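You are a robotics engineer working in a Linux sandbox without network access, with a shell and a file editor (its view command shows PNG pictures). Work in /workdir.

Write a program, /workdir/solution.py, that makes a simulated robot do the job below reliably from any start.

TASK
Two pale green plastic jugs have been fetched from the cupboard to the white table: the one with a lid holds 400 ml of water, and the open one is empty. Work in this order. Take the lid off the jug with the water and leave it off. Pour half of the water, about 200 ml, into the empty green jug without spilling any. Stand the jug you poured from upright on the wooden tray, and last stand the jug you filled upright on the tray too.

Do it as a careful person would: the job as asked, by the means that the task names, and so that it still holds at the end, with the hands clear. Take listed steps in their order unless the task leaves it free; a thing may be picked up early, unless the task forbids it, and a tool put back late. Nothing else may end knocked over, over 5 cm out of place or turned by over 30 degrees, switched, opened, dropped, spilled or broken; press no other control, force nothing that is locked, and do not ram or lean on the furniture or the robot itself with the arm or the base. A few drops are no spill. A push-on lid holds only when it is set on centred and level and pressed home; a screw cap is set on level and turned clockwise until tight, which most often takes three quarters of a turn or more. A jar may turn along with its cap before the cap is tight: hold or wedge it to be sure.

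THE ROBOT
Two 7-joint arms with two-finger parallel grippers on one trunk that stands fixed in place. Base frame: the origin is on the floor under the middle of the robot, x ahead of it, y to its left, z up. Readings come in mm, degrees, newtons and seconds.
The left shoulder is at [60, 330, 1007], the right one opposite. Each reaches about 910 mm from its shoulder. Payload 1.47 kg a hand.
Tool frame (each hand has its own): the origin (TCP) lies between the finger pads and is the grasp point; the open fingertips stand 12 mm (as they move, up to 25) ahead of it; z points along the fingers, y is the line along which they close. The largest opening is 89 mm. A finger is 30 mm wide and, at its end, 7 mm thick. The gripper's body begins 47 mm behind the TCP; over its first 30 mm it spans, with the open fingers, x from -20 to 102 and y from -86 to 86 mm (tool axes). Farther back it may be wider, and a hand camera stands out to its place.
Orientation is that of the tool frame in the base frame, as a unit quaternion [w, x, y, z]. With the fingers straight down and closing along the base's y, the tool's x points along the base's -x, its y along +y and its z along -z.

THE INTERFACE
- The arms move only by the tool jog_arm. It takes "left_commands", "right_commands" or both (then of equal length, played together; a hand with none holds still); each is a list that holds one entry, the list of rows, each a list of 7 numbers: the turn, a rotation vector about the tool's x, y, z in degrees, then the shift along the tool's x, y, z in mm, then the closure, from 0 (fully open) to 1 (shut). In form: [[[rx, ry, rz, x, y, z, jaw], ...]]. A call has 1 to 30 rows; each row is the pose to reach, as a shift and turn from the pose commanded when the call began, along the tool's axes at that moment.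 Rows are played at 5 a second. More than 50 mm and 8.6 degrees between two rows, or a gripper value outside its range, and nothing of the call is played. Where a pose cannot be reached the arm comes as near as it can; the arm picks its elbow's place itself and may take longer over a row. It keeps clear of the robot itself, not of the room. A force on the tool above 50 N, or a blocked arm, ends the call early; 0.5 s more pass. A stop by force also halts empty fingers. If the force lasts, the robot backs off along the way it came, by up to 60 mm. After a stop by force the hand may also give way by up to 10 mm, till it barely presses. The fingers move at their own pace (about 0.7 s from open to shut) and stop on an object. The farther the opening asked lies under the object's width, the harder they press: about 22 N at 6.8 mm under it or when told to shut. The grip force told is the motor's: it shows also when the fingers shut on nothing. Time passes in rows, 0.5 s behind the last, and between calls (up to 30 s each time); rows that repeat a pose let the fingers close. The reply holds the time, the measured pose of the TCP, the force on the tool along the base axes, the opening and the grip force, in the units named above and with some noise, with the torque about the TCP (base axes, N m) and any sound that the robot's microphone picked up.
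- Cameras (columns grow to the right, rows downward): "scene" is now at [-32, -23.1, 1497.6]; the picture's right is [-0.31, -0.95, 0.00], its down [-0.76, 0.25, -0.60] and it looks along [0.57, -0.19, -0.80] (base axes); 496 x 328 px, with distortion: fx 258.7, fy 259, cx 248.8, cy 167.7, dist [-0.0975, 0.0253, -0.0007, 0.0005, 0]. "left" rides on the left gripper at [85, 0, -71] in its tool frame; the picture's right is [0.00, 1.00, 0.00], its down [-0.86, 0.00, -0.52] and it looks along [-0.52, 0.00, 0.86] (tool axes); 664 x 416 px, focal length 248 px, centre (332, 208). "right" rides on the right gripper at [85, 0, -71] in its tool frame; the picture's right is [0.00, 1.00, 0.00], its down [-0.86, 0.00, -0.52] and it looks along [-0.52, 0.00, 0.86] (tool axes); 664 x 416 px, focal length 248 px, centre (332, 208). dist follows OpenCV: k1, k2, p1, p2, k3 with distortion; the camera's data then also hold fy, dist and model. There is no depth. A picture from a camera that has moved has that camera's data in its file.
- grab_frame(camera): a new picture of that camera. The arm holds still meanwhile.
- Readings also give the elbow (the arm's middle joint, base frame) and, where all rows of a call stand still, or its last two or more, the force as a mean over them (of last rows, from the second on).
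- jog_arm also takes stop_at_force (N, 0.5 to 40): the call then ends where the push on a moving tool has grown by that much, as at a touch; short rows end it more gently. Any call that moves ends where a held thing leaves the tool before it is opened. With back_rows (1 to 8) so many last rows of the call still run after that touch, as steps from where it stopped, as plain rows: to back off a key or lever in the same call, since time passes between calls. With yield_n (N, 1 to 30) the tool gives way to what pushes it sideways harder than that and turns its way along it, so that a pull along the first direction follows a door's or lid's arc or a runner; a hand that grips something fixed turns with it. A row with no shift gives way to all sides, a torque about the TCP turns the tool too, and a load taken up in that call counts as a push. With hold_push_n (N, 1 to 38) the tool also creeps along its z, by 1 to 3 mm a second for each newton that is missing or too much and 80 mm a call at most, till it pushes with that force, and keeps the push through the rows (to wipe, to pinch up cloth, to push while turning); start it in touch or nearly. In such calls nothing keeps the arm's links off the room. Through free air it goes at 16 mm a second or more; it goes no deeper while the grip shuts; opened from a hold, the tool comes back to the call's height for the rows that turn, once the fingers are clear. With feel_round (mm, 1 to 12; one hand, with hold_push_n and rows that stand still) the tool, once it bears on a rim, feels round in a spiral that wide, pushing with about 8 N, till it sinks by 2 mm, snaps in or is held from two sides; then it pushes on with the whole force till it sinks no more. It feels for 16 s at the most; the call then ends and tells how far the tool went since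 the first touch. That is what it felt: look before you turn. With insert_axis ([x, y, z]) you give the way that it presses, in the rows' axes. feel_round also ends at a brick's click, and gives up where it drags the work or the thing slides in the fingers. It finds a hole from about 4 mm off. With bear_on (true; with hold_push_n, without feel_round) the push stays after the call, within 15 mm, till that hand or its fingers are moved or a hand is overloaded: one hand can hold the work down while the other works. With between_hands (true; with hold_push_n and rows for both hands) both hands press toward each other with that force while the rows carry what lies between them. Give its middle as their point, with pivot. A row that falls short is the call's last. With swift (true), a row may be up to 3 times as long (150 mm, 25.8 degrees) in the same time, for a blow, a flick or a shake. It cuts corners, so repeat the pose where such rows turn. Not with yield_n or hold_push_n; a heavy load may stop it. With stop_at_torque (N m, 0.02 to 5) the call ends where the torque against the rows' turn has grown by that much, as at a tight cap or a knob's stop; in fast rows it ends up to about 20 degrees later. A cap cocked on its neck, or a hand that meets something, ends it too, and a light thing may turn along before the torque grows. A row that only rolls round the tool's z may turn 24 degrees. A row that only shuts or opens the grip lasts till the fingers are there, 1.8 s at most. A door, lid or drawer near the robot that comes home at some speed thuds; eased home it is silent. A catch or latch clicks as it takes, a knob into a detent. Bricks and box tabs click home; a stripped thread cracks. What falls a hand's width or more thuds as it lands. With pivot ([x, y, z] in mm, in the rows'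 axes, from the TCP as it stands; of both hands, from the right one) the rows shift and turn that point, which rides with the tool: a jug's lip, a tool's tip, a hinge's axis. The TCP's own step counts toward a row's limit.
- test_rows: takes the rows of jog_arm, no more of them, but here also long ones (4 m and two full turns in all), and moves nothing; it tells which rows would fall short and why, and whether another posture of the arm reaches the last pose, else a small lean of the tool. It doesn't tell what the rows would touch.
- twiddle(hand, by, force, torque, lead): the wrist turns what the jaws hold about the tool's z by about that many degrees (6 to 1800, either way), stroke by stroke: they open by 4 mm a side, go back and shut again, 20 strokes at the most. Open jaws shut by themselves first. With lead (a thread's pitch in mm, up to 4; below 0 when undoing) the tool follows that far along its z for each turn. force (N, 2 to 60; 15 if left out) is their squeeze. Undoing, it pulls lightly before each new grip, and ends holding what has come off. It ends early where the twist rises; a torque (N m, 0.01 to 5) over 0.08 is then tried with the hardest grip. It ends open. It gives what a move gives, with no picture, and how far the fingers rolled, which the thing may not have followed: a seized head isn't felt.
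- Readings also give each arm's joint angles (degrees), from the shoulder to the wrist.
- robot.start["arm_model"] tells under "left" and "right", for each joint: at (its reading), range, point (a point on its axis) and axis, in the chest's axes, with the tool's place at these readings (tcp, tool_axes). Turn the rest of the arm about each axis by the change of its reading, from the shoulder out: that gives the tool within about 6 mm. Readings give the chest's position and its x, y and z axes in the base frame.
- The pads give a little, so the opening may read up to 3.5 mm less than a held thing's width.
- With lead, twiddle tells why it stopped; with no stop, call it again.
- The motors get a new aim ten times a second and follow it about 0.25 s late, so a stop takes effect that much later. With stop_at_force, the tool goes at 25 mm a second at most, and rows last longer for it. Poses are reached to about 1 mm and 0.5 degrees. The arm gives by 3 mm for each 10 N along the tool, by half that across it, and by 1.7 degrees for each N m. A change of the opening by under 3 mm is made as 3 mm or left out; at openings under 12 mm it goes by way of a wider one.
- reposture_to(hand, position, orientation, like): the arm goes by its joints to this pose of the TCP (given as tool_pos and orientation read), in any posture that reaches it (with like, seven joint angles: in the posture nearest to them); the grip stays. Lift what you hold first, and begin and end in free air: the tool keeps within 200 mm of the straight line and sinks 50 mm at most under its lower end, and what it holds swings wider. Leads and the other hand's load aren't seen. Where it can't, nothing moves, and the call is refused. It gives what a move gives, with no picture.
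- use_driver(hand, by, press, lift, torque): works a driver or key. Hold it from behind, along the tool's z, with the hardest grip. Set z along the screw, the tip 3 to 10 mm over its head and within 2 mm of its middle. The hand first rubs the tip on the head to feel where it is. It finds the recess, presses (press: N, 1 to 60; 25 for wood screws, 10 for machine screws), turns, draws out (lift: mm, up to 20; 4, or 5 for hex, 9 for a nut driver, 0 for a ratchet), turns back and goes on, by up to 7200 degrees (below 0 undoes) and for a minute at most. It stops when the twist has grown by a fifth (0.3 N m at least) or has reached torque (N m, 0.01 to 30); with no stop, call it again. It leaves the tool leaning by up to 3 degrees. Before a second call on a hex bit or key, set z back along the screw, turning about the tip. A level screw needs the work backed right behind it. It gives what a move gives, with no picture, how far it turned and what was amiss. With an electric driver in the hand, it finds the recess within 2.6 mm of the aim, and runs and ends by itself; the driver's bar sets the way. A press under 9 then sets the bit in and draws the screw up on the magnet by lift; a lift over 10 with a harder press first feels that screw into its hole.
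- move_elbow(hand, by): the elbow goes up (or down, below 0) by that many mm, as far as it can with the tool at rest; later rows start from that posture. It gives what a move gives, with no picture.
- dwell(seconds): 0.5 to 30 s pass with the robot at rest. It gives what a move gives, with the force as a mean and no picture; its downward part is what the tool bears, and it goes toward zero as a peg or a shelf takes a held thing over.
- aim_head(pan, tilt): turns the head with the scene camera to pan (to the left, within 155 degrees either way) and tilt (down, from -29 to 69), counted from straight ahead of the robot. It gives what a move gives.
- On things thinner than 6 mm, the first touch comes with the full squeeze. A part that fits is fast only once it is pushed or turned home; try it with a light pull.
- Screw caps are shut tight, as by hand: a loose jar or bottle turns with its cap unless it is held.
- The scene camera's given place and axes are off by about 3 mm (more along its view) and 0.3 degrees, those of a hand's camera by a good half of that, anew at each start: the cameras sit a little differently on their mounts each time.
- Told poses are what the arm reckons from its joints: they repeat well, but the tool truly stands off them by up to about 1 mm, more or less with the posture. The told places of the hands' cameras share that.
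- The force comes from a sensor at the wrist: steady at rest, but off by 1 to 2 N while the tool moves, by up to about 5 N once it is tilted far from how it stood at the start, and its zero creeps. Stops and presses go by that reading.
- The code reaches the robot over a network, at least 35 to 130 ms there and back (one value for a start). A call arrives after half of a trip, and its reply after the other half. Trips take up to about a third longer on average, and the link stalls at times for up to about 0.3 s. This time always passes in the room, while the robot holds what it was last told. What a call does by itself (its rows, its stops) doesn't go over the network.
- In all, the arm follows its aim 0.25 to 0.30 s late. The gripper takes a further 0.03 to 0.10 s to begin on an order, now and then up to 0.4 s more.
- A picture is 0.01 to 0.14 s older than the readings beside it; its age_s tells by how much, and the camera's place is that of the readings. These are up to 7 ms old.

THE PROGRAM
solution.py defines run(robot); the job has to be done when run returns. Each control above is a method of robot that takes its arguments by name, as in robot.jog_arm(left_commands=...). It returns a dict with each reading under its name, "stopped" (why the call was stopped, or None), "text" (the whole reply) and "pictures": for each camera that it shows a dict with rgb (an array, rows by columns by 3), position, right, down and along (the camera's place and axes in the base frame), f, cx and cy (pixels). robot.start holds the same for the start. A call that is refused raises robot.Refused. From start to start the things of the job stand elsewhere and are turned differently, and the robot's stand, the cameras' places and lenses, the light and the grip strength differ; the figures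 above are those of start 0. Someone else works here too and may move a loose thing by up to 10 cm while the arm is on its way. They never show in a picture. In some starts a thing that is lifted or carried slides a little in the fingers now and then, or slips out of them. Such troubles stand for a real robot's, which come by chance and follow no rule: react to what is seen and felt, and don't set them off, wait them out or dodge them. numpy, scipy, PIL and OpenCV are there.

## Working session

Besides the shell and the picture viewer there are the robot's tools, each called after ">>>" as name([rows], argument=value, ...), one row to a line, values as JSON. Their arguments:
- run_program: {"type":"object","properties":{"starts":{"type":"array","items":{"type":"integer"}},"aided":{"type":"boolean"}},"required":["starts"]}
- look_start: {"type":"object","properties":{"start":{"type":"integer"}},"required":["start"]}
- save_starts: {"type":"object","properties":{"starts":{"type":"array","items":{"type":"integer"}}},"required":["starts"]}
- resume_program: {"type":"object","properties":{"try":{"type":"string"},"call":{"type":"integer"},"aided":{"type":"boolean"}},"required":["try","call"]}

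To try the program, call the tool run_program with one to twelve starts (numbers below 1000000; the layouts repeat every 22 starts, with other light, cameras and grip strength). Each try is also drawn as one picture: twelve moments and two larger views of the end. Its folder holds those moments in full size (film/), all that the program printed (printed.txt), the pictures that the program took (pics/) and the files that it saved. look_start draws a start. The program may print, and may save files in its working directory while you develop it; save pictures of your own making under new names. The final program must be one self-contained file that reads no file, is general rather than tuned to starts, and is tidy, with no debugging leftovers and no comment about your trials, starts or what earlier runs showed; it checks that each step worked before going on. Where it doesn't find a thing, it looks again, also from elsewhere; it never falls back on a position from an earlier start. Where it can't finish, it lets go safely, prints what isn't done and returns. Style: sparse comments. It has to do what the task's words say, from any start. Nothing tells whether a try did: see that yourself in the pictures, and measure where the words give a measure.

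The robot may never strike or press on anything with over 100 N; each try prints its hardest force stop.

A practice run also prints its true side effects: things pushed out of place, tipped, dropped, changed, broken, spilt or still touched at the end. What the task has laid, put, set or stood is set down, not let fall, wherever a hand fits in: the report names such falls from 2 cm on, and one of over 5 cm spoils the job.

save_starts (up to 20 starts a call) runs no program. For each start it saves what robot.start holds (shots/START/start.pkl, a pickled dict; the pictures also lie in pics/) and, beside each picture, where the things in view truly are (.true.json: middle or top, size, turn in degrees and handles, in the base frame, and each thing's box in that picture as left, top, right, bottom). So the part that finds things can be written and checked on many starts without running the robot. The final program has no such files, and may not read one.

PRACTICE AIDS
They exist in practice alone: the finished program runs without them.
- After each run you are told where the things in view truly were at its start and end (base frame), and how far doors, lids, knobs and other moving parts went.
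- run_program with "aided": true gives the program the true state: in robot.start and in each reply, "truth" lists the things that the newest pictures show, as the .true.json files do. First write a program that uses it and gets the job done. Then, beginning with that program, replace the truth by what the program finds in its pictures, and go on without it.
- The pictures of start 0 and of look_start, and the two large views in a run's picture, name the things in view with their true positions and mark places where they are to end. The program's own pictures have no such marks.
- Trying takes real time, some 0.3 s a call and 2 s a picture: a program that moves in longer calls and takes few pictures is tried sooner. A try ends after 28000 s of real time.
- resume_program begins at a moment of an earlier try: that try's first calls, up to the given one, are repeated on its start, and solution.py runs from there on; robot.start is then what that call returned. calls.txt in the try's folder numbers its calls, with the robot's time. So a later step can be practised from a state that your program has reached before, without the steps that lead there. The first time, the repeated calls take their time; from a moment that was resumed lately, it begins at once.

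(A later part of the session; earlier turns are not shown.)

```bash
cd /workdir; cat src/b_vision.py; cat dev/spy.py; cat dev/build.sh
```

```text
# ---------------------------------------------------------------- vision

class View:
    """A picture with its camera, and maps of how green and how wooden each pixel is."""

    def __init__(self, picture, blockers=None):
        self.cam = picture
        self.eye = np.asarray(picture["position"], float)
        self.axes = np.column_stack([picture[k] for k in ("right", "down", "along")])
        self.blockers = blockers
        rgb = cv2.GaussianBlur(picture["rgb"].astype(np.float32), (0, 0), 0.8)
        grey = rgb.mean(2)
        rgb /= np.maximum(np.median(rgb[grey >= np.percentile(grey, 88)], 0), 1)
        red, green, blue = rgb.transpose(2, 0, 1)
        self.grey = rgb.mean(2)
        self.green = (green - 0.52 * red - 0.48 * blue) / (0.5 * self.grey + 0.5)
        self.plastic, self.solid = np.clip(self.green / 0.11, 0, 1), np.clip(self.green / 0.05 - 2.4, 0, 1)
        warmth = (red - blue) / (self.grey + 0.15)
        self.wood = np.clip(warmth / 0.25 - 0.7, 0, 1) * np.clip(self.green / 0.04 + 2.5, 0, 1)
        self.clear = np.ones(grey.shape, np.float32)
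        if picture.get("dist") is None:
            # A hand's own fingers are the dark shapes that reach in from below.
            dark = ((self.grey < 0.38) & (self.green < 0.04) & (warmth < 0.15)).astype(np.uint8)
            dark[:int(0.53 * len(dark))] = 0
            labels = cv2.connectedComponents(cv2.morphologyEx(dark, cv2.MORPH_CLOSE, np.ones((3, 3))))[1]
            fingers = np.isin(labels, labels[-40][labels[-40] > 0]).astype(np.uint8)
            self.clear -= cv2.dilate(fingers, np.ones((5, 5)))

    def project(self, points):
        local = (points - self.eye) @ self.axes
        depth = np.maximum(local[..., 2], 8.0)
        x, y = local[..., 0] / depth, local[..., 1] / depth
        if self.cam.get("dist") is not None:
            k1, k2, p1, p2, k3 = self.cam["dist"]
            r = np.minimum(x * x + y * y, 2.5)
            x, y = (x * k + 2 * p1 * x * y + p2 * (r + 2 * x * x),
                    y * k + 2 * p2 * x * y + p1 * (r + 2 * y * y))
        return np.stack([self.cam["cx"] - 0.5 + self.cam["f"] * x,
                         self.cam["cy"] - 0.5 + self.cam.get("fy", self.cam["f"]) * y], -1)

    def sample(self, image, points):
        """The image's values at the points, and which of them are in sight."""
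        u, v = np.moveaxis(np.rint(self.project(points)).astype(int), -1, 0)
        h, w = image.shape
        u0, v0 = np.clip(u, 0, w - 1), np.clip(v, 0, h - 1)
        return image[v0, u0], (u == u0) & (v == v0)

    def open_to(self, points):
        if self.blockers is None:
            return np.ones(points.shape[:-1], bool)
        return sight_gap(self.eye, points, self.blockers) > 0


def sight_gap(eye, points, spheres):
    """How far the lines from the eye to the points pass by the spheres."""
    line = (points - eye)[..., None, :]
    to = spheres[:, :3] - eye[..., None, :]
    t = np.clip((line * to).sum(-1) / (line * line).sum(-1), 0, 1)
    return (norm(to - t[..., None] * line) - spheres[:, 3]).min(-1)


class Outline:
    """Scores poses of a solid, given as convex parts, by the contrast along its outline."""

    def __init__(self, view, image, parts, p, R, reach=35.0, others=()):
        self.view, self.points = view, np.vstack(parts)
        self.cuts = np.cumsum([len(part) for part in parts])[:-1]
        world = self.points @ R.T + p
        density = view.cam["f"] / max((world.mean(0) - view.eye) @ view.axes[:, 2], 90.0)
        uv = view.project(world)
        size = np.array(image.shape[::-1])
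        self.lo = np.clip(uv.min(0) - reach * density, 0, size - 8).astype(int)
        hi = np.clip(uv.max(0) + reach * density, self.lo + 8, size).astype(int)
        self.zoom = min(float(np.clip(1.3 / density, 1, 3)), 450.0 / (hi - self.lo).max())
        self.image, self.counts = (cv2.resize(m[self.lo[1]:hi[1], self.lo[0]:hi[0]], None, fx=self.zoom,
                                              fy=self.zoom) for m in (image, view.clear))
        self.mm, self.pixel = density * self.zoom, self.zoom
        self.weight = min(density, 1.5) / self.mm ** 2
        for points in others:
            self.fill(self.counts, self.place(points), 0)
        self.maps = {}

    def place(self, points):
        return (self.view.project(points) - self.lo + 0.5) * self.zoom - 0.5

    @staticmethod
    def fill(canvas, uv, value):
        hull = cv2.convexHull(np.clip(uv * 16, -2e5, 2e5).astype(np.int32))
        cv2.fillConvexPoly(canvas, hull, value, cv2.LINE_8, 4)

    def mask(self, p, R, parts=slice(None)):
        mask = np.zeros(self.image.shape, np.uint8)
        for uv in np.split(self.place(self.points @ R.T + p), self.cuts)[parts]:
            self.fill(mask, uv, 1)
        return mask

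    def score(self, p, R, blur):
        if blur not in self.maps:
            sigma = max(blur * self.mm, 2.2 * self.pixel)
            around, share = (cv2.GaussianBlur(m, (0, 0), sigma) for m in (self.image * self.counts, self.counts))
            edges = self.image - around / (share + 1e-3)
            self.maps[blur] = edges * self.counts * self.weight * self.mm / sigma
        mask = self.mask(p, R)
        return cv2.mean(self.maps[blur], mask)[0] * cv2.countNonZero(mask)

    def support(self, p, R, parts=slice(None)):
        """Lengths (mm) of the parts' outline that shows an edge, and that lies in the picture."""
        whole, own = self.mask(p, R), self.mask(p, R, parts)
        sigma = max(2.5 * self.mm, 1.3 * self.pixel)
        gradients = []
        for image in (whole.astype(np.float32), self.image):
            soft = cv2.GaussianBlur(image, (0, 0), sigma)
            gradients.append(np.dstack([cv2.Sobel(soft, -1, 1, 0), cv2.Sobel(soft, -1, 0, 1)]))
        model, seen = gradients
        edge = (whole > cv2.erode(whole, None)) & (own > 0) & (self.counts > 0)
        step = (model * seen).sum(-1)[edge] / np.maximum((model ** 2).sum(-1)[edge], 1e-6)
        return np.array([(step > 0.17).sum(), edge.sum()]) / self.mm


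def climb(score, x, steps, rounds):
    """Pattern search; the steps are halved in each round."""
    x, best = np.array(x, float), score(x)
    for shrink in 0.5 ** np.arange(rounds):
        for _ in range(12):
            before = best
            for step in np.diag(steps)[np.nonzero(steps)] * shrink:
                for sign in (1, -1):
                    value = score(x + sign * step)
                    if value > best:
                        x, best = x + sign * step, value
                        break
            if best <= before:
                break
    return x, best


def peaks(grid, value, apart, most):
    found, value = [], value.copy()
    while len(found) < most and value.max() > 0.2:
        found.append(grid[value.argmax()])
        value[norm(grid - found[-1]) < apart] = 0
    return found


def plane_grid(centre, half, step, z):
    x, y = (np.arange(c - h, c + h + 1, step) for c, h in zip(centre, half))
    return np.stack(np.broadcast_arrays(x[:, None], y[None], float(z)), -1)


def coverage(views, name, grid, inside):
    total, count = 0.0, 0.25 * len(inside)
    for view in views:
        value, seen = view.sample(getattr(view, name), grid[:, None] + inside)
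        total, count = total + (value * seen).sum(1), count + seen.sum(1)
    return total / count


def fit_standing(views, name, parts, s, yaws, others=()):
    """Refines the place and yaw of a thing that stands level; gives its state and outlines."""
    outlines = [Outline(v, getattr(v, name), parts, *pose_of(s), 85.0 if len(yaws) > 1 else 45.0,
                        others) for v in views]

    def score(x, blur=7.0):
        # The height is known, but gives a little for the cameras' errors.
        return sum(o.score(x[:3], spin(2, x[3]), blur) for o in outlines) - 0.8 * (x[2] - s[2]) ** 2

    x = s[:4].copy()
    for steps in ([8, 8, 0, 0], [4, 4, 0, 4]):
        x[3] = max(yaws, key=lambda yaw: score(np.r_[x[:3], yaw]))
        x = climb(score, x, steps, 2)[0]
    x, value = climb(lambda x: score(x, 2.5), x, [2, 2, 1, 2], 3)
    return state(x[0], x[1], wrap(x[3]), s[2]), value, outlines, (x[:3], spin(2, x[3]))


def surfaces(things):
    return [part @ R.T + p for thing in things for p, R in [pose_of(thing.s)] for part in thing.parts]


def find_jugs(views, parts, centre, half, z=TABLE, others=(), most=2, guess=()):
    """Upright jugs in an area, the best first, as (state, whether its handle is plainly seen)."""
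    grid = plane_grid(centre, half, 10, z).reshape(-1, 3)
    standing = [other.s[:2] for other in others if other.s[2] + other.foot < TABLE + 15]
    for place in standing:
        grid = grid[norm(grid[:, :2] - place) > 95]
    inside = np.vstack([ring(r, h, 8) for r, h in ((33, 8), (38, 60), (41, 115), (44, 168))])
    starts = peaks(grid, coverage(views, "plastic", grid, inside), 70, most)
    found = []
    for x, y, _ in list(guess) + [s for s in starts if all(norm(s - g) > 15 for g in guess)]:
        s, value, outlines, pose = fit_standing(views, "plastic", parts, state(x, y, 0, z),
                                                np.arange(0, 360, 10), surfaces(others))
        body, handle = (np.array([o.support(*pose, part) for o in outlines])
                        for part in (slice(len(HANDLE_PARTS), None), slice(len(HANDLE_PARTS))))
        if (body[:, 0] / (body[:, 1] + 60)).max() > 0.55 and all(norm(s[:2] - p) > 95 for p in standing):
            found.append((value, s, (handle[:, 0] / (handle[:, 1] + 30)).max() > 0.45))
    distinct = []
    for _, s, sure in sorted(found, key=lambda item: -item[0]):
        if all(norm(s[:2] - other[:2]) > 95 for other, _ in distinct):
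            distinct.append((s, sure))
    return distinct


def lid_colour(views, s):
    """How green the jug's mouth looks, in two views at least; a lid is twice as green as the jug."""
    points = np.vstack([ring(r, 178, 24) for r in (28, 35, 42)]) + s[:3]
    values = [value[seen & view.open_to(points)] for view in views
              for value, seen in [view.sample(view.green, points)]]
    return min(sorted(np.median(v) for v in values if len(v) > 12)[-2:], default=0.0)


def find_lid(views, near, jugs):
    """The place of a lid that lies about, or None."""
    grid = plane_grid(near[:2], (300, 300), 10, TABLE).reshape(-1, 3)
    for jug in jugs:
        grid = grid[norm(grid[:, :2] - jug.s[:2]) > 85]
    value = coverage(views, "solid", grid, np.vstack([ring(20, 30, 6), ring(42, 25, 12)]))
    return grid[value.argmax()] if value.max() > 0.5 else None


def find_tab(view, s):
    """The tab's turn against the handle, by the edges of its top face."""
    soft = cv2.GaussianBlur(view.grey, (0, 0), 0.7)
    along = np.linspace(-13, 13, 14)
    turns = np.arange(-90.0, 90.0, 2.0)
    shifts = np.arange(-3.0, 3.1, 0.5)
    Q = spin(2, s[3] + turns)[:, None, None]

    def line(y):
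        local = np.stack(np.broadcast_arrays(along[None], y + shifts[:, None], 198.0), -1)
        return view.sample(soft, (Q @ local[..., None])[..., 0] + s[:3])[0]

    score = sum(np.abs((line(side * 4.0) - line(side * 7.0)).mean(-1)) for side in (-1, 1))
    return turns[score.max(1).argmax()]


def find_tray(views, near=None):
    """The tray's state (its x lies across it), or None."""
    inside = plane_grid((0, 0), (120, 180), 40, 25).reshape(-1, 3)
    centre, half = ((700, 0), (300, 500)) if near is None else (near[:2], (130, 130))
    grid = plane_grid(centre, half, 20, TABLE).reshape(-1, 3)
    yaw = 0.0 if near is None else near[3]
    starts = peaks(grid, coverage(views, "wood", grid, inside @ spin(2, yaw).T), 100, 1)
    yaws = yaw + (np.arange(-90, 90, 10) if near is None else np.arange(-20, 21, 5))
    best, found = 0.0, None
    for x, y, _ in starts + ([] if near is None else [near[:3]]):
        s, value, outlines, pose = fit_standing(views, "wood", TRAY_PARTS, state(x, y, yaw), yaws)
        edge, length = np.array([o.support(*pose) for o in outlines]).T
        if value > best and edge.sum() > 450 and (edge / (length + 100)).max() > 0.42:
            best, found = value, s
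    return found


def find_edge(views, centre, outward):
    """The table's edge on one side of a point: its outward normal, and how far off it lies."""
    reach, along = np.arange(170.0, 700.0, 5), np.arange(-300.0, 301.0, 15)
    reach, edges = reach[centre[0] + reach * heading(outward)[0] > 240], []
    for angle in outward + np.arange(-6, 7, 1.5):
        normal, drop = heading(angle), 0.0
        lines = centre + reach[:, None, None] * normal + along[:, None] * heading(angle + 90)
        for view in views:
            (inner, _), (outer, seen) = (view.sample(view.grey, lines + k * normal) for k in (-12, 12))
            drop = drop + np.clip((inner - outer) * seen, -0.25, 0.25).mean(1)
        first = np.argmax(drop >= min(0.6 * drop.max(), 0.22))
        edges.append((drop[first:first + 5].max(), angle, reach[first] + 6))
    _, angle, distance = max(edges)
    return heading(angle), distance


def find_free(views, tray):
    """Points of the table top that have bare table all round them, and how much of it."""
    grid = plane_grid((620, -50), (400, 700), 10, TABLE)
    white = np.zeros(grid.shape[:2], np.uint8)
    for view in views:
        grey, seen = view.sample(view.grey, grid)
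        bare = (grey > 0.66) & (view.sample(np.maximum(view.plastic, view.wood), grid)[0] < 0.3)
        white |= seen & bare & view.open_to(grid)
    white = cv2.morphologyEx(white, cv2.MORPH_CLOSE, np.ones((3, 3), np.uint8))
    for outward in (90, 180, 270):
        normal, distance = find_edge(views, tray[:3], outward)
        white &= (grid - tray[:3]) @ normal < distance
    spare = 10 * cv2.distanceTransform(np.pad(white, 1), cv2.DIST_L2, 5)[1:-1, 1:-1]
    return np.column_stack([grid[spare > 55][:, :2], spare[spare > 55]])


def fit_held(views, p, R, grip, parts, others=()):
    """Refines how a jug sits in the fingers of the tool at p, R; gives the grip and its support."""
    def slid(x):
        return Grip(grip.p + [0, x[0], x[1]], spin(0, x[2]) @ grip.R, grip.width, grip.opening, grip.stations)

    def pose(x):
        Q = R @ slid(x).R.T
        return p - Q @ slid(x).p, Q

    outlines = [Outline(v, v.plastic, parts, *pose(np.zeros(3)), 50.0, surfaces(others)) for v in views]

    def score(x, blur=7.0):
        return sum(o.score(*pose(x), blur) for o in outlines)

    x = max((np.array([y, z, roll], float) for y in (0, -8, 8) for z in (0, -8, 8, 16, 24)
             for roll in (0, -8, 8, -16, 16)), key=score)
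    x = climb(score, x, [4, 4, 4], 2)[0]
    x = climb(lambda x: score(x, 2.5), x, [2, 2, 2], 3)[0]
    edge, length = np.array([o.support(*pose(x)) for o in outlines]).T
    return slid(x), (edge / (length + 60)).max()


# ======== DEV ========
import functools, time as _t
np.set_printoptions(precision=1, suppress=True, linewidth=200)
_S = {"truth": [], "clock": 0, "n": 0, "notes": []}
import builtins as _b
_LOG = open("log.txt", "w")
def print(*a, **k):
    t = " ".join(str(x) for x in a)
    _LOG.write(t + "\n"); _LOG.flush()
    if any(w in t for w in ("Trouble", "Done", "Not done", "CAL", "REFUSED", "close_in: False", "SLID", "MOVED")) or ("SOUND" in t and "'pop'" not in t) or ("   stop" in t and "as was asked" not in t):
        _b.print(f"{_S['n']}|" + t[:170].strip())

class _Spy:
    def __init__(s, r): s._r = r; s.start = r.start; s.Refused = r.Refused
    def __getattr__(s, name):
        f = getattr(s._r, name)
        def g(**kw):
            _S["n"] += 1
            try: out = f(**kw)
            except s.Refused as e:
                print("   REFUSED", name, str(e)[:200]); raise
            _S["clock"] = out.get("clock", _S["clock"])
            if out.get("truth"): _S["truth"] = out["truth"]
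            if out.get("stopped"): print("   stop", _S["n"], name, out["stopped"][:150], out.get("left_contact_force"), out.get("right_contact_force"))
            if name == "reposture_to":
                d = np.array(out[kw["hand"] + "_joint angles"]) - kw["like"]
                if np.abs(d).max() > 4: print("   repost", _S["n"], kw["hand"], np.array(kw["like"]), "off", d)
            snd = {k: v for k, v in out.items() if ("sound" in k or "heard" in k or "micro" in k) and v}
            if snd: print("   SOUND", _S["n"], snd)
            return out
        return g

def _tr(thing):
    J = [t for t in _S["truth"] if t["name"] == ("jug" if thing.jug else "jug lid")]
    if not J: return ""
    p, Q = pose_of(thing.s); c = p + Q @ ([19.5, 0, 86.5] if thing.jug else [0, 0, 172.5])
    t = min(J, key=lambda t: norm(np.array(t["centre"]) - c))
    return f"err {c - t['centre']} yaw {wrap(thing.s[3] - t['yaw'] + 90):.0f} tilt {t['tilt']}"

def _wrap(cls, name, show):
    f = getattr(cls, name)
    @functools.wraps(f)
    def g(self, *a, **k):
        out = f(self, *a, **k)
        print(f"[{_S['n']} {_S['clock']:.0f}s] {name}:", show(self, out, *a, **k), flush=True)
        return out
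    setattr(cls, name, g)

def _d(w): return "None" if w is None else f"{w.arm.name[0]}{int(np.sign(w.grip.R[1,2])):+d} e{w.ease:.2f} c{w.cost:.2f} {list(w.keys)} yaw {wrap(w.keys['in'][-1][3]):.0f}"
def _tt(j):
    t = [t for t in _S["truth"] if t["name"] == "tray"]
    return f"err {j.tray[:2] - t[0]['top'][:2]} {wrap(j.tray[3] - t[0]['yaw'] - 90):.0f}" if t else ""
_wrap(Job, "survey", lambda j, o: (j.full.s[[0, 1, 3]], _tr(j.full), j.empty.s[[0, 1, 3]], _tr(j.empty), j.tray[[0, 1, 3]], _tt(j), len(j.free)))
_wrap(Job, "locate", lambda j, o, jug, v: f"{jug.name} {o} {len(v)}v {jug.s[[0, 1, 3]]} {_tr(jug)}")
_wrap(Job, "locate_tray", lambda j, o, v: f"{o} {j.tray[[0, 1, 3]]} {_tt(j)}")
_wrap(Job, "plan_taking", lambda j, o, jug, p, t: f"{jug.name} turning {t} {_d(o)} turn {_d(o.turn) if o else None}")
_wrap(Job, "close_in", lambda j, o, w, jug: f"{o} {_d(w)} gap {w.arm.read('finger_gap')} {w.arm.read('gripper_force')} F {w.arm.read('contact_force')}")
_wrap(Job, "check_grip", lambda j, o, a, v: ("SLID " if norm(a.grip.p[1:] * [np.sign(a.grip.p[1]), 1] - [11.1, 116.5]) > 9 else "") + f"{a.grip.p} {_S['fit']} {a.held.s} {_tr(a.held)}")
_wrap(Job, "set_down", lambda j, o, a: "")
_wrap(Job, "tip", lambda j, o, a, t, r: f"{t:.1f} poured {j.poured:.0f} of {j.water:.0f} lag {j.lag:.1f} q {a.q}")
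_wrap(Job, "watch", lambda j, o, a, *r: f"{a.name} {a.pose()[0]}")
_wrap(Arm, "weigh", lambda a, o, n: f"{a.name} {o:.2f}")
_wrap(Arm, "downward", lambda a, o: f"{a.name} {o:.2f} z {a.held.s[2] if a.held else 0:.1f}")
_fh = fit_held
def fit_held(views, p, R, grip, *a):
    g, sup = _fh(views, p, R, grip, *a); _S["fit"] = f"fit {g.p - grip.p} {turn_between(grip.R, g.R)} sup {sup:.2f}"; return g, sup
_fl = find_lid
def find_lid(v, n, j):
    o = _fl(v, n, j); print(f"   lid at {o} expected {n[:2]}"); return o
_ft = find_tab
def find_tab(v, s):
    o = _ft(v, s); print(f"   tab {o}"); return o
_lc = lid_colour
def lid_colour(v, s):
    o = _lc(v, s); print(f"   lid_colour {o:.2f}"); return o
_take = Job.take
def _take2(j, jug, pour):
    had = j.holder(jug)
    cal = jug is j.empty and not had
    w = j.water
    if cal: j.water = None
    try: arm = _take(j, jug, pour)
    finally: j.water = w if cal else j.water
    if cal:
        arm.shift(20 * UP, speed=30)
        print(f"   CAL filled jug holds {(arm.weigh(12) - arm.tare) * ML_PER_NEWTON - JUG_GRAMS:.0f}; poured {j.poured:.0f}; water {j.water:.0f}; lag {j.lag:.1f}")
    return arm
Job.take = _take2
_run = run
def run(robot):
    _run(_Spy(robot))
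#!/bin/bash
cd /workdir; cat src/*.py "$@" > solution.py; python3 -m py_compile solution.py && wc -l solution.py
```

```bash
cd /workdir; ls runs/022_start13 runs/022_start13/film | head -60; cat runs/022_start13/log.txt | head -60; cat runs/022_start13/calls.txt | sed -n 30,110p | cut -c1-200
```

```text
runs/022_start13:
calls.txt
film
film.png
log.txt
pics
printed.txt
solution.py

runs/022_start13/film:
00_0s.png
01_37s.png
02_57s.png
03_98s.png
04_136s.png
05_173s.png
06_217s.png
07_286s.png
08_373s.png
09_437s.png
10_476s.png
11_506s.png
   lid_colour 0.08
   lid_colour 0.19
[8 16s] survey: (array([ 533. , -323. , -120.5]), 'err [ 3.1  3.2 -0.5] yaw -0 tilt 0', array([501.5, -80.5, -42. ]), 'err [ 1.   0.5 -0.5] yaw 1 tilt 0', array([ 768. , -180.5,    1. ]), 'err [-2.  -4.5] 1', 1489)
[11 16s] locate: full jug True 3v [ 531.  -326.  -120.5] err [ 1.1  0.2 -0.5] yaw -0 tilt 0
[11 16s] locate_tray: True [ 769. -181.    1.] err [-1. -5.] 1
[11 16s] locate: empty jug True 3v [501.  -80.5 -41.5] err [ 0.6  0.6 -0.5] yaw 2 tilt 0
[11 16s] plan_taking: full jug turning False None turn None
[11 16s] plan_taking: full jug turning True l+1 e1.00 c0.73 ['in'] yaw -143 turn r+0 e1.00 c0.03 ['in', 'turn', 'out'] yaw -120
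[15 37s] locate: empty jug True 2v [502. -82. -41.] err [ 1.7 -0.8 -0.5] yaw 2 tilt 0
[15 37s] locate: full jug True 2v [ 531. -326. -120.] err [ 1.2  0.1 -0.5] yaw 0 tilt 0
[17 41s] locate: full jug True 1v [ 531.5 -326.  -120. ] err [ 1.8  0.1 -0.5] yaw 0 tilt 0
[19 45s] close_in: True r+0 e1.00 c0.03 ['in', 'turn', 'out'] yaw -120 gap 25.5 21.4 F [-0.3 -0.7  0.3]
[24 55s] close_in: False l+1 e1.00 c0.73 ['in'] yaw -143 gap 23.5 0.1 F [ 0.3  0.1 -0.1]
[27 55s] locate: full jug True 3v [ 530.5 -325.  -141.5] err [ 1.2 -0.1 -0.5] yaw -0 tilt 0
[27 55s] locate_tray: True [ 770. -180.    1.] err [ 0. -4.] 1
[27 55s] locate: empty jug True 3v [501.  -81.5 -41. ] err [ 0.7 -0.3 -0.5] yaw 2 tilt 0
[27 55s] plan_taking: full jug turning False l+1 e0.99 c0.55 ['in'] yaw -142 turn None
[33 80s] locate: empty jug False 2v [501.  -81.5 -41. ] err [ 0.7 -0.3 -0.5] yaw 2 tilt 0
[33 80s] locate: full jug True 2v [ 532.  -324.5 -141. ] err [ 2.8  0.2 -0.5] yaw 0 tilt 0
[35 84s] locate: full jug True 1v [ 531.  -324.5 -138. ] err [ 2.5 -0.5 -0.5] yaw 3 tilt 0
[46 100s] weigh: left 0.38
[47 100s] locate: full jug True 1v [ 532.  -324.5 -139. ] err [ 3.3 -0.3 -0.5] yaw 2 tilt 0
[49 104s] close_in: True l+1 e0.99 c0.55 ['in'] yaw -142 gap 8.7 22.4 F [ 0.6  0.3 -0.5]
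   repost 52 right [-78.1  -5.7  76.1 109.2   5.8  72.2 -44.9] off [ 5.5  1.5 -4.7  0.2 -1.5 -0.3  1.3]
[54 111s] locate: empty jug True 2v [500. -81. -41.] err [-0.3  0.2 -0.5] yaw 2 tilt 0
[54 111s] locate: full jug True 2v [ 526.  -321.5 -139. ] err [-0.7 -0.3 -0.5] yaw 0 tilt 0
   tab -6.0
[56 114s] locate: full jug True 1v [ 526.  -321.5 -139. ] err [-0.7 -0.3 -0.5] yaw 0 tilt 0
   tab -2.0
[58 118s] close_in: True r+0 e0.96 c0.59 ['in', 'pull', 'to stand', 'down', 'out'] yaw -139 gap 10.4 21.6 F [-0.7  0.3  0.2]
[59 119s] downward: right -0.17 z 710.0
   SOUND 60 {'heard': 'pop'}
[62 129s] downward: right 0.21 z 760.0
   stop 64 jog_arm stopped in row 9 (right hand): the held thing left the tool; the commanded pose is now the measured one [-0.1, 0.5, -0.8] [-0.3, -0.1, -0.1]
   SOUND 64 {'heard': 'thud'}
Trouble: the lid slipped out of the fingers
   SOUND 65 {'heard': 'thud'}
[77 153s] locate: full jug True 3v [ 528.5 -320.5 -139. ] err [ 1.8  0.7 -0.5] yaw 0 tilt 0
[77 153s] locate_tray: True [ 768.5 -179.5    1. ] err [-1.5 -3.5] 1
[77 153s] locate: empty jug True 3v [501. -81. -41.] err [ 0.7  0.2 -0.5] yaw 2 tilt 0
   lid_colour 0.06
   lid_colour 0.07
   lid at None expected [ 594.1 -493.1]
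[80 153s] locate: full jug True 3v [ 528.5 -321.  -139.5] err [ 1.7  0.3 -0.5] yaw -0 tilt 0
[80 153s] locate_tray: True [ 770.5 -179.5    1. ] err [ 0.5 -3.5] 1
[80 153s] locate: empty jug True 3v [501.  -81.  -41.5] err [ 0.6  0.1 -0.5] yaw 2 tilt 0
[80 153s] plan_taking: full jug turning False r-1 e1.00 c0.30 ['in', 'to pour', 'pour', 'to stand', 'down', 'out'] yaw -140 turn None
[86 172s] locate: empty jug True 2v [500. -82. -40.] err [-0.1 -0.5 -0.5] yaw 3 tilt 0
[86 172s] locate: full jug True 2v [ 527.5 -323.  -140. ] err [ 0.6 -1.5 -0.5] yaw -1 tilt 0
[88 176s] locate: full jug True 1v [ 527.  -323.  -140.5] err [-0.  -1.4 -0.5] yaw -2 tilt 0
[99 192s] weigh: right -0.76
[100 192s] locate: full jug True 1v [ 526.5 -322.5 -141. ] err [-0.7 -0.8 -0.5] yaw -2 tilt 0
[102 196s] close_in: True r-1 e1.00 c0.30 ['in', 'to pour', 'pour', 'to stand', 'down', 'out'] yaw -140 gap 8.7 21.7 F [0.3 0.2 0.8]
[113 212s] weigh: right 4.03
[116 219s] watch: left [ 330.7  -88.9 1032.1]
[123 226s] locate: empty jug True 3v [503. -77. -43.] err [ 2.3  3.7 -0.5] yaw 0 tilt 0
[123 226s] check_grip: [ 93.   11.1 116.5] fit [ 0. -2.  0.] [0.  0.5 0. ] sup 0.80 [ 382.4 -178.3  790.  -140.7    0.     0. ] err [-1.6  2.3  0.5] yaw 0 tilt 0
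[124 234s] tip: 54.0 poured 0 of 408 lag 3.5 q [-56.9  57.   76.7 101.8  12.2 106.  -56.6]
[140 257s] weigh: right 4.12
[143 257s] locate: empty jug True 3v [504. -77. -45.] err [ 2.8  3.2 -0.5] yaw -2 tilt 0
30 78.2 s reposture_to
31 80.1 s reposture_to
32 80.2 s grab_frame
33 80.3 s grab_frame
34 84.1 s jog_arm
35 84.2 s grab_frame
36 86.1 s jog_arm
37 87.5 s jog_arm
38 88.9 s jog_arm
39 90.5 s jog_arm
40 91.9 s jog_arm
41 93.3 s jog_arm
42 94.7 s jog_arm
43 96.1 s jog_arm
44 97.5 s jog_arm
45 99.0 s jog_arm
46 100.4 s jog_arm
47 100.5 s grab_frame
48 102.9 s jog_arm
49 104.0 s jog_arm
50 106.3 s jog_arm
51 109.0 s reposture_to
52 111.1 s reposture_to
53 111.2 s grab_frame
54 111.3 s grab_frame
55 114.1 s jog_arm
56 114.2 s grab_frame
57 116.8 s jog_arm
58 118.0 s jog_arm
59 119.1 s dwell
60 123.4 s jog_arm
61 127.6 s jog_arm
62 128.7 s dwell
63 130.6 s jog_arm
64 133.0 s jog_arm
65 134.0 s jog_arm
66 136.2 s jog_arm
67 138.0 s jog_arm
68 139.2 s jog_arm
69 142.0 s jog_arm
70 144.2 s reposture_to
71 146.8 s reposture_to
72 148.6 s reposture_to
73 150.9 s reposture_to
74 152.9 s reposture_to
75 153.0 s grab_frame
76 153.1 s grab_frame
77 153.3 s grab_frame
78 156.4 s grab_frame
79 156.6 s grab_frame
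80 156.7 s grab_frame
81 165.4 s jog_arm
82 167.9 s reposture_to
83 170.1 s reposture_to
84 172.3 s reposture_to
85 172.4 s grab_frame
86 172.5 s grab_frame
87 176.1 s jog_arm
88 176.2 s grab_frame
89 178.1 s jog_arm
90 179.5 s jog_arm
91 180.9 s jog_arm
92 182.3 s jog_arm
93 183.7 s jog_arm
94 185.1 s jog_arm
95 186.5 s jog_arm
96 187.9 s jog_arm
97 189.4 s jog_arm
98 191.0 s jog_arm
99 192.4 s jog_arm
100 192.5 s grab_frame
101 195.0 s jog_arm
102 196.4 s jog_arm
103 197.8 s jog_arm
104 199.3 s jog_arm
105 200.7 s jog_arm
106 202.1 s jog_arm
107 203.5 s jog_arm
108 204.9 s jog_arm
109 206.3 s jog_arm
110 207.7 s jog_arm
```

View /workdir/runs/022_start13/film.png

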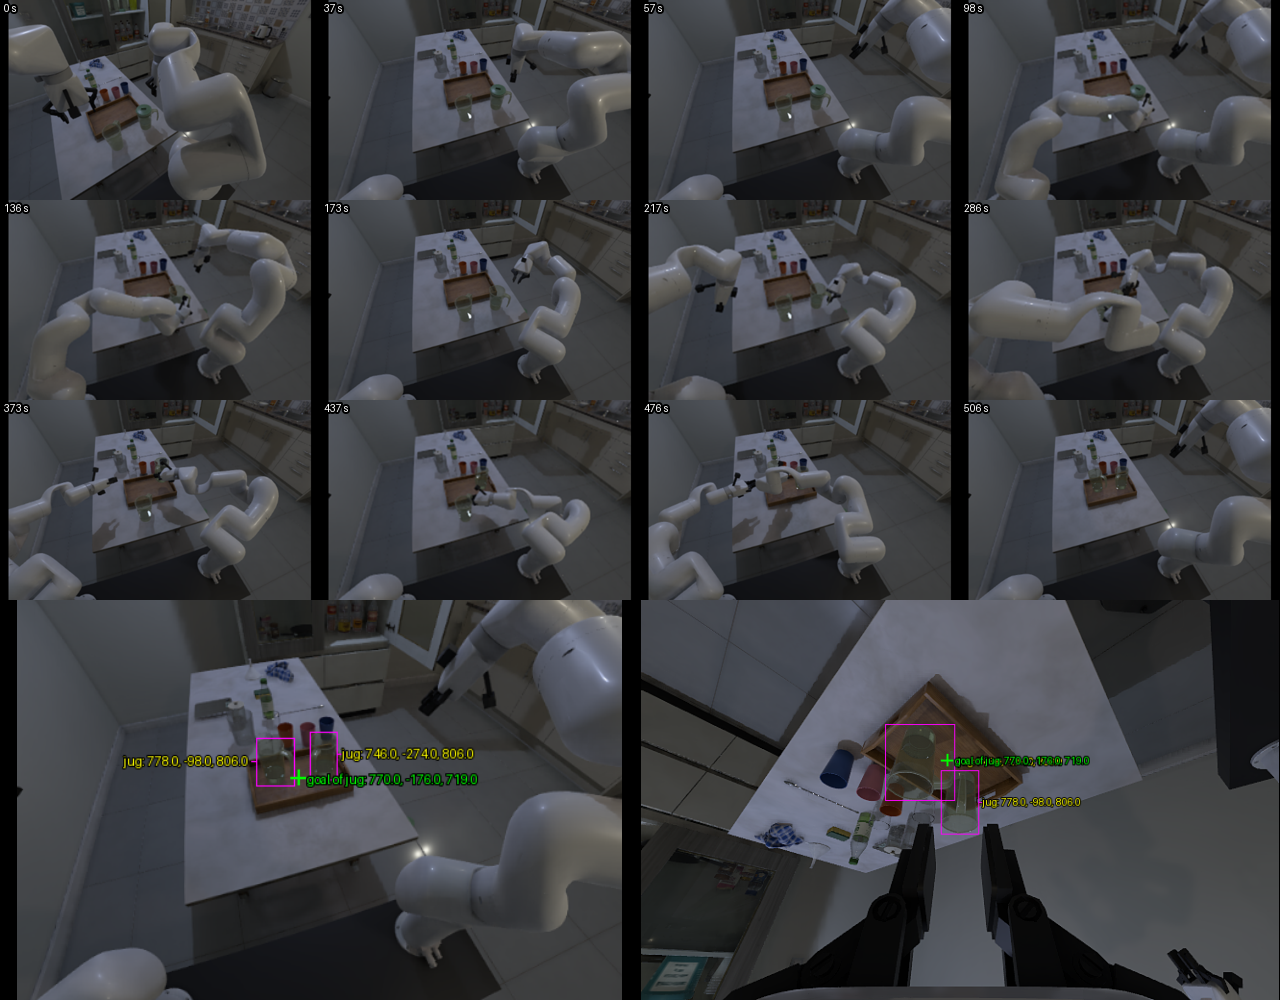

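```bash
cd /workdir; cat dev/tp.py; cat dev/lib.py; cat dev/tf.py; grep -c "close_in: False" runs/0{18,19,20}_*/log.txt
```

```text
exec(open('dev/lib.py').read())
def d(w): return 'None' if w is None else f"{w.arm.name[0]}{int(np.sign(w.grip.R[1,2])):+d}{'' if 'down' in w.keys else '*'} e{w.ease:.2f}"+(f" T({d(w.turn)} to {wrap(w.keys['in'][-1][3]):.0f})" if w.turn else '')
def plan(job,jug,pour):
    w=job.plan_taking(jug,pour,False)
    if w is None or w.ease<0.7: w=best_of([w,job.plan_taking(jug,pour,True)])
    return w
for i in map(int,sys.argv[1:]):
    r=R0(i%22); job=Job(r); A,B,T=truth(i%22)
    if i>=22:
        rng=np.random.default_rng(i); A[3],B[3]=rng.uniform(-180,180,2)
        for _ in range(100):
            k=rng.integers(3); S=[A.copy(),B.copy(),T.copy()]; S[k][:3]+=heading(rng.uniform(0,360))*rng.uniform(40,100)
            if norm(S[0][:2]-S[1][:2])>175 and max(S[0][0],S[1][0])<S[2][0]-205 and min(S[0][0],S[1][0])>385: A,B,T=S; break
    job.full,job.empty=Thing('full',A,lid=True),Thing('empty',B); job.things=[job.full,job.empty]; job.tray=T
    V=[View(r.start['pictures'][c],np.vstack([a.outline()[:9 if a.name==c else None] for a in job.arms])) for c in ('scene','left','right')]
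    job.free=find_free(V,truth(i%22)[2]); job.lid=Thing('lid',A,False,True)
    for a in job.arms: setq(a,PARKED)
    t=time.time(); out=[f'{i} A {A[[0,1,3]].round()} B {B[[0,1,3]].round()}']
    w=plan(job,job.full,True); out.append(d(w))
    if w is not None:
        job.full.s=w.keys['in'][-1]; setq(w.arm,w.tracks['in'][-1])
        l=job.plan_lid(job.other(w.arm),job.full,job.full.s,w.arm.outline()); out.append('lid '+d(l)+(str(l.keys['down'][-1][:2]) if l else ''))
        job.full.lid=False
        if l is not None: job.things.append(Thing('lid',l.keys['down'][-1],False,True))
        setq(w.arm,PARKED)
        if 'down' not in w.keys: w=plan(job,job.full,True); out.append('re '+d(w))
    if w is not None:
        out.append(f"pour {wrap(w.keys['pour'][-1][3]):.0f} at {(w.keys['down'][-1][:2]-T[:2]).round()}")
        job.full.s=w.keys['down'][-1]
        out.append('B '+d(plan(job,job.empty,False)))
    print(*out,f'{time.time()-t:.0f}s',sep=' | ',flush=True)
import pickle, json, time, sys, os, glob
exec(''.join(open(f).read() for f in sorted(glob.glob('src/*.py'))))
np.set_printoptions(precision=1,suppress=True,linewidth=190)
class R0:
    def __init__(s,i): s.start=pickle.load(open(f'shots/{i}/start.pkl','rb'))
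def truth(i):
    T=json.load(open(f'shots/{i}/pics/000_scene.true.json'))['things']
    J=sorted([state(*(np.array(t['centre'])-19.5*heading(t['yaw']-90))[:2],wrap(t['yaw']-90)) for t in T if t['name']=='jug'],key=lambda s:s[1])
    tr=[t for t in T if t['name']=='tray'][0]
    return J[0],J[1],state(*tr['top'][:2],wrap(tr['yaw']+90))
def setq(arm,q):
    p,R=arm.chain(np.array([q],float))[:2]
    arm.now=dict(arm.now); arm.now[arm.name+'_joint angles']=list(q); arm.now[arm.name+'_tool_pos']=p[0]
    arm.now[arm.name+'_orientation']=np.roll(Rotation.from_matrix(R[0]).as_quat(),1); arm.aim=arm.pose()
def load(png):
    c=json.load(open(png[:-4]+'.json')); c['rgb']=cv2.imread(png)[...,::-1].copy(); return c
def overlay(v,parts,p,R,base=None,col=(0,0,255)):
    im=np.ascontiguousarray(np.clip(v.cam['rgb'][...,::-1]*(220/np.percentile(v.cam['rgb'],97)),0,255).astype(np.uint8)) if base is None else base
    m=np.zeros(im.shape[:2],np.uint8)
    for part in parts: Outline.fill(m,v.project(part@R.T+p),1)
    im[m>cv2.erode(m,None)]=col
    return im
def gray(x): return cv2.cvtColor((np.clip(x,0,1)*255).astype(np.uint8),cv2.COLOR_GRAY2BGR)
exec(open('dev/lib.py').read())
job=Job(R0(0))
for a in job.arms: setq(a,PARKED)
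ims=[]
for run in sys.argv[1:]:
    fs=sorted(glob.glob(run+'/pics/*.png')); fs=([f for f in fs if not os.path.basename(f).startswith('000')] or fs)[:3]
    V=[View(load(f),np.vstack([a.outline()[:9 if a.name in f else None] for a in job.arms])) for f in fs]
    grid=plane_grid((620,-50),(400,700),4,TABLE)[::-1,::-1]
    row=[]
    for v in V:
        g,seen=v.sample(v.grey,grid); im=gray(g*0.8); im[~seen]=(60,0,0); im[seen&~v.open_to(grid)]//=np.array([1,1,3],np.uint8); row.append(im)
    T=truth(int(run.split('/')[1]))[2] if 'shots' in run else find_tray(V); f=find_free(V,T); print(run,[(round(float(azimuth(n)),1),int(d)) for o in (90,180,270) for n,d in [find_edge(V,T[:3],o)]])
    im=row[-1].copy()
    for p in f: cv2.circle(im,(int((650-p[1])/4),int((1020-p[0])/4)),0,(0,0,255),-1)
    ims.append(im)
ims+=[ims[0]*0]*(-len(ims)%4)
cv2.imwrite('dev/o.png',np.vstack([np.hstack(ims[k:k+4]) for k in range(0,len(ims),4)]))
runs/019_start3/log.txt:0
runs/019_start5/log.txt:0
runs/019_start8/log.txt:0
runs/020_start10/log.txt:0
runs/020_start11/log.txt:0
runs/020_start12/log.txt:0
runs/020_start13/log.txt:0
runs/020_start14/log.txt:0
runs/020_start15/log.txt:0
runs/020_start16/log.txt:0
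runs/020_start17/log.txt:0
runs/020_start21/log.txt:0
runs/020_start4/log.txt:0
runs/020_start6/log.txt:0
runs/020_start9/log.txt:0grep: runs/018_*/log.txt: No such file or directory
```

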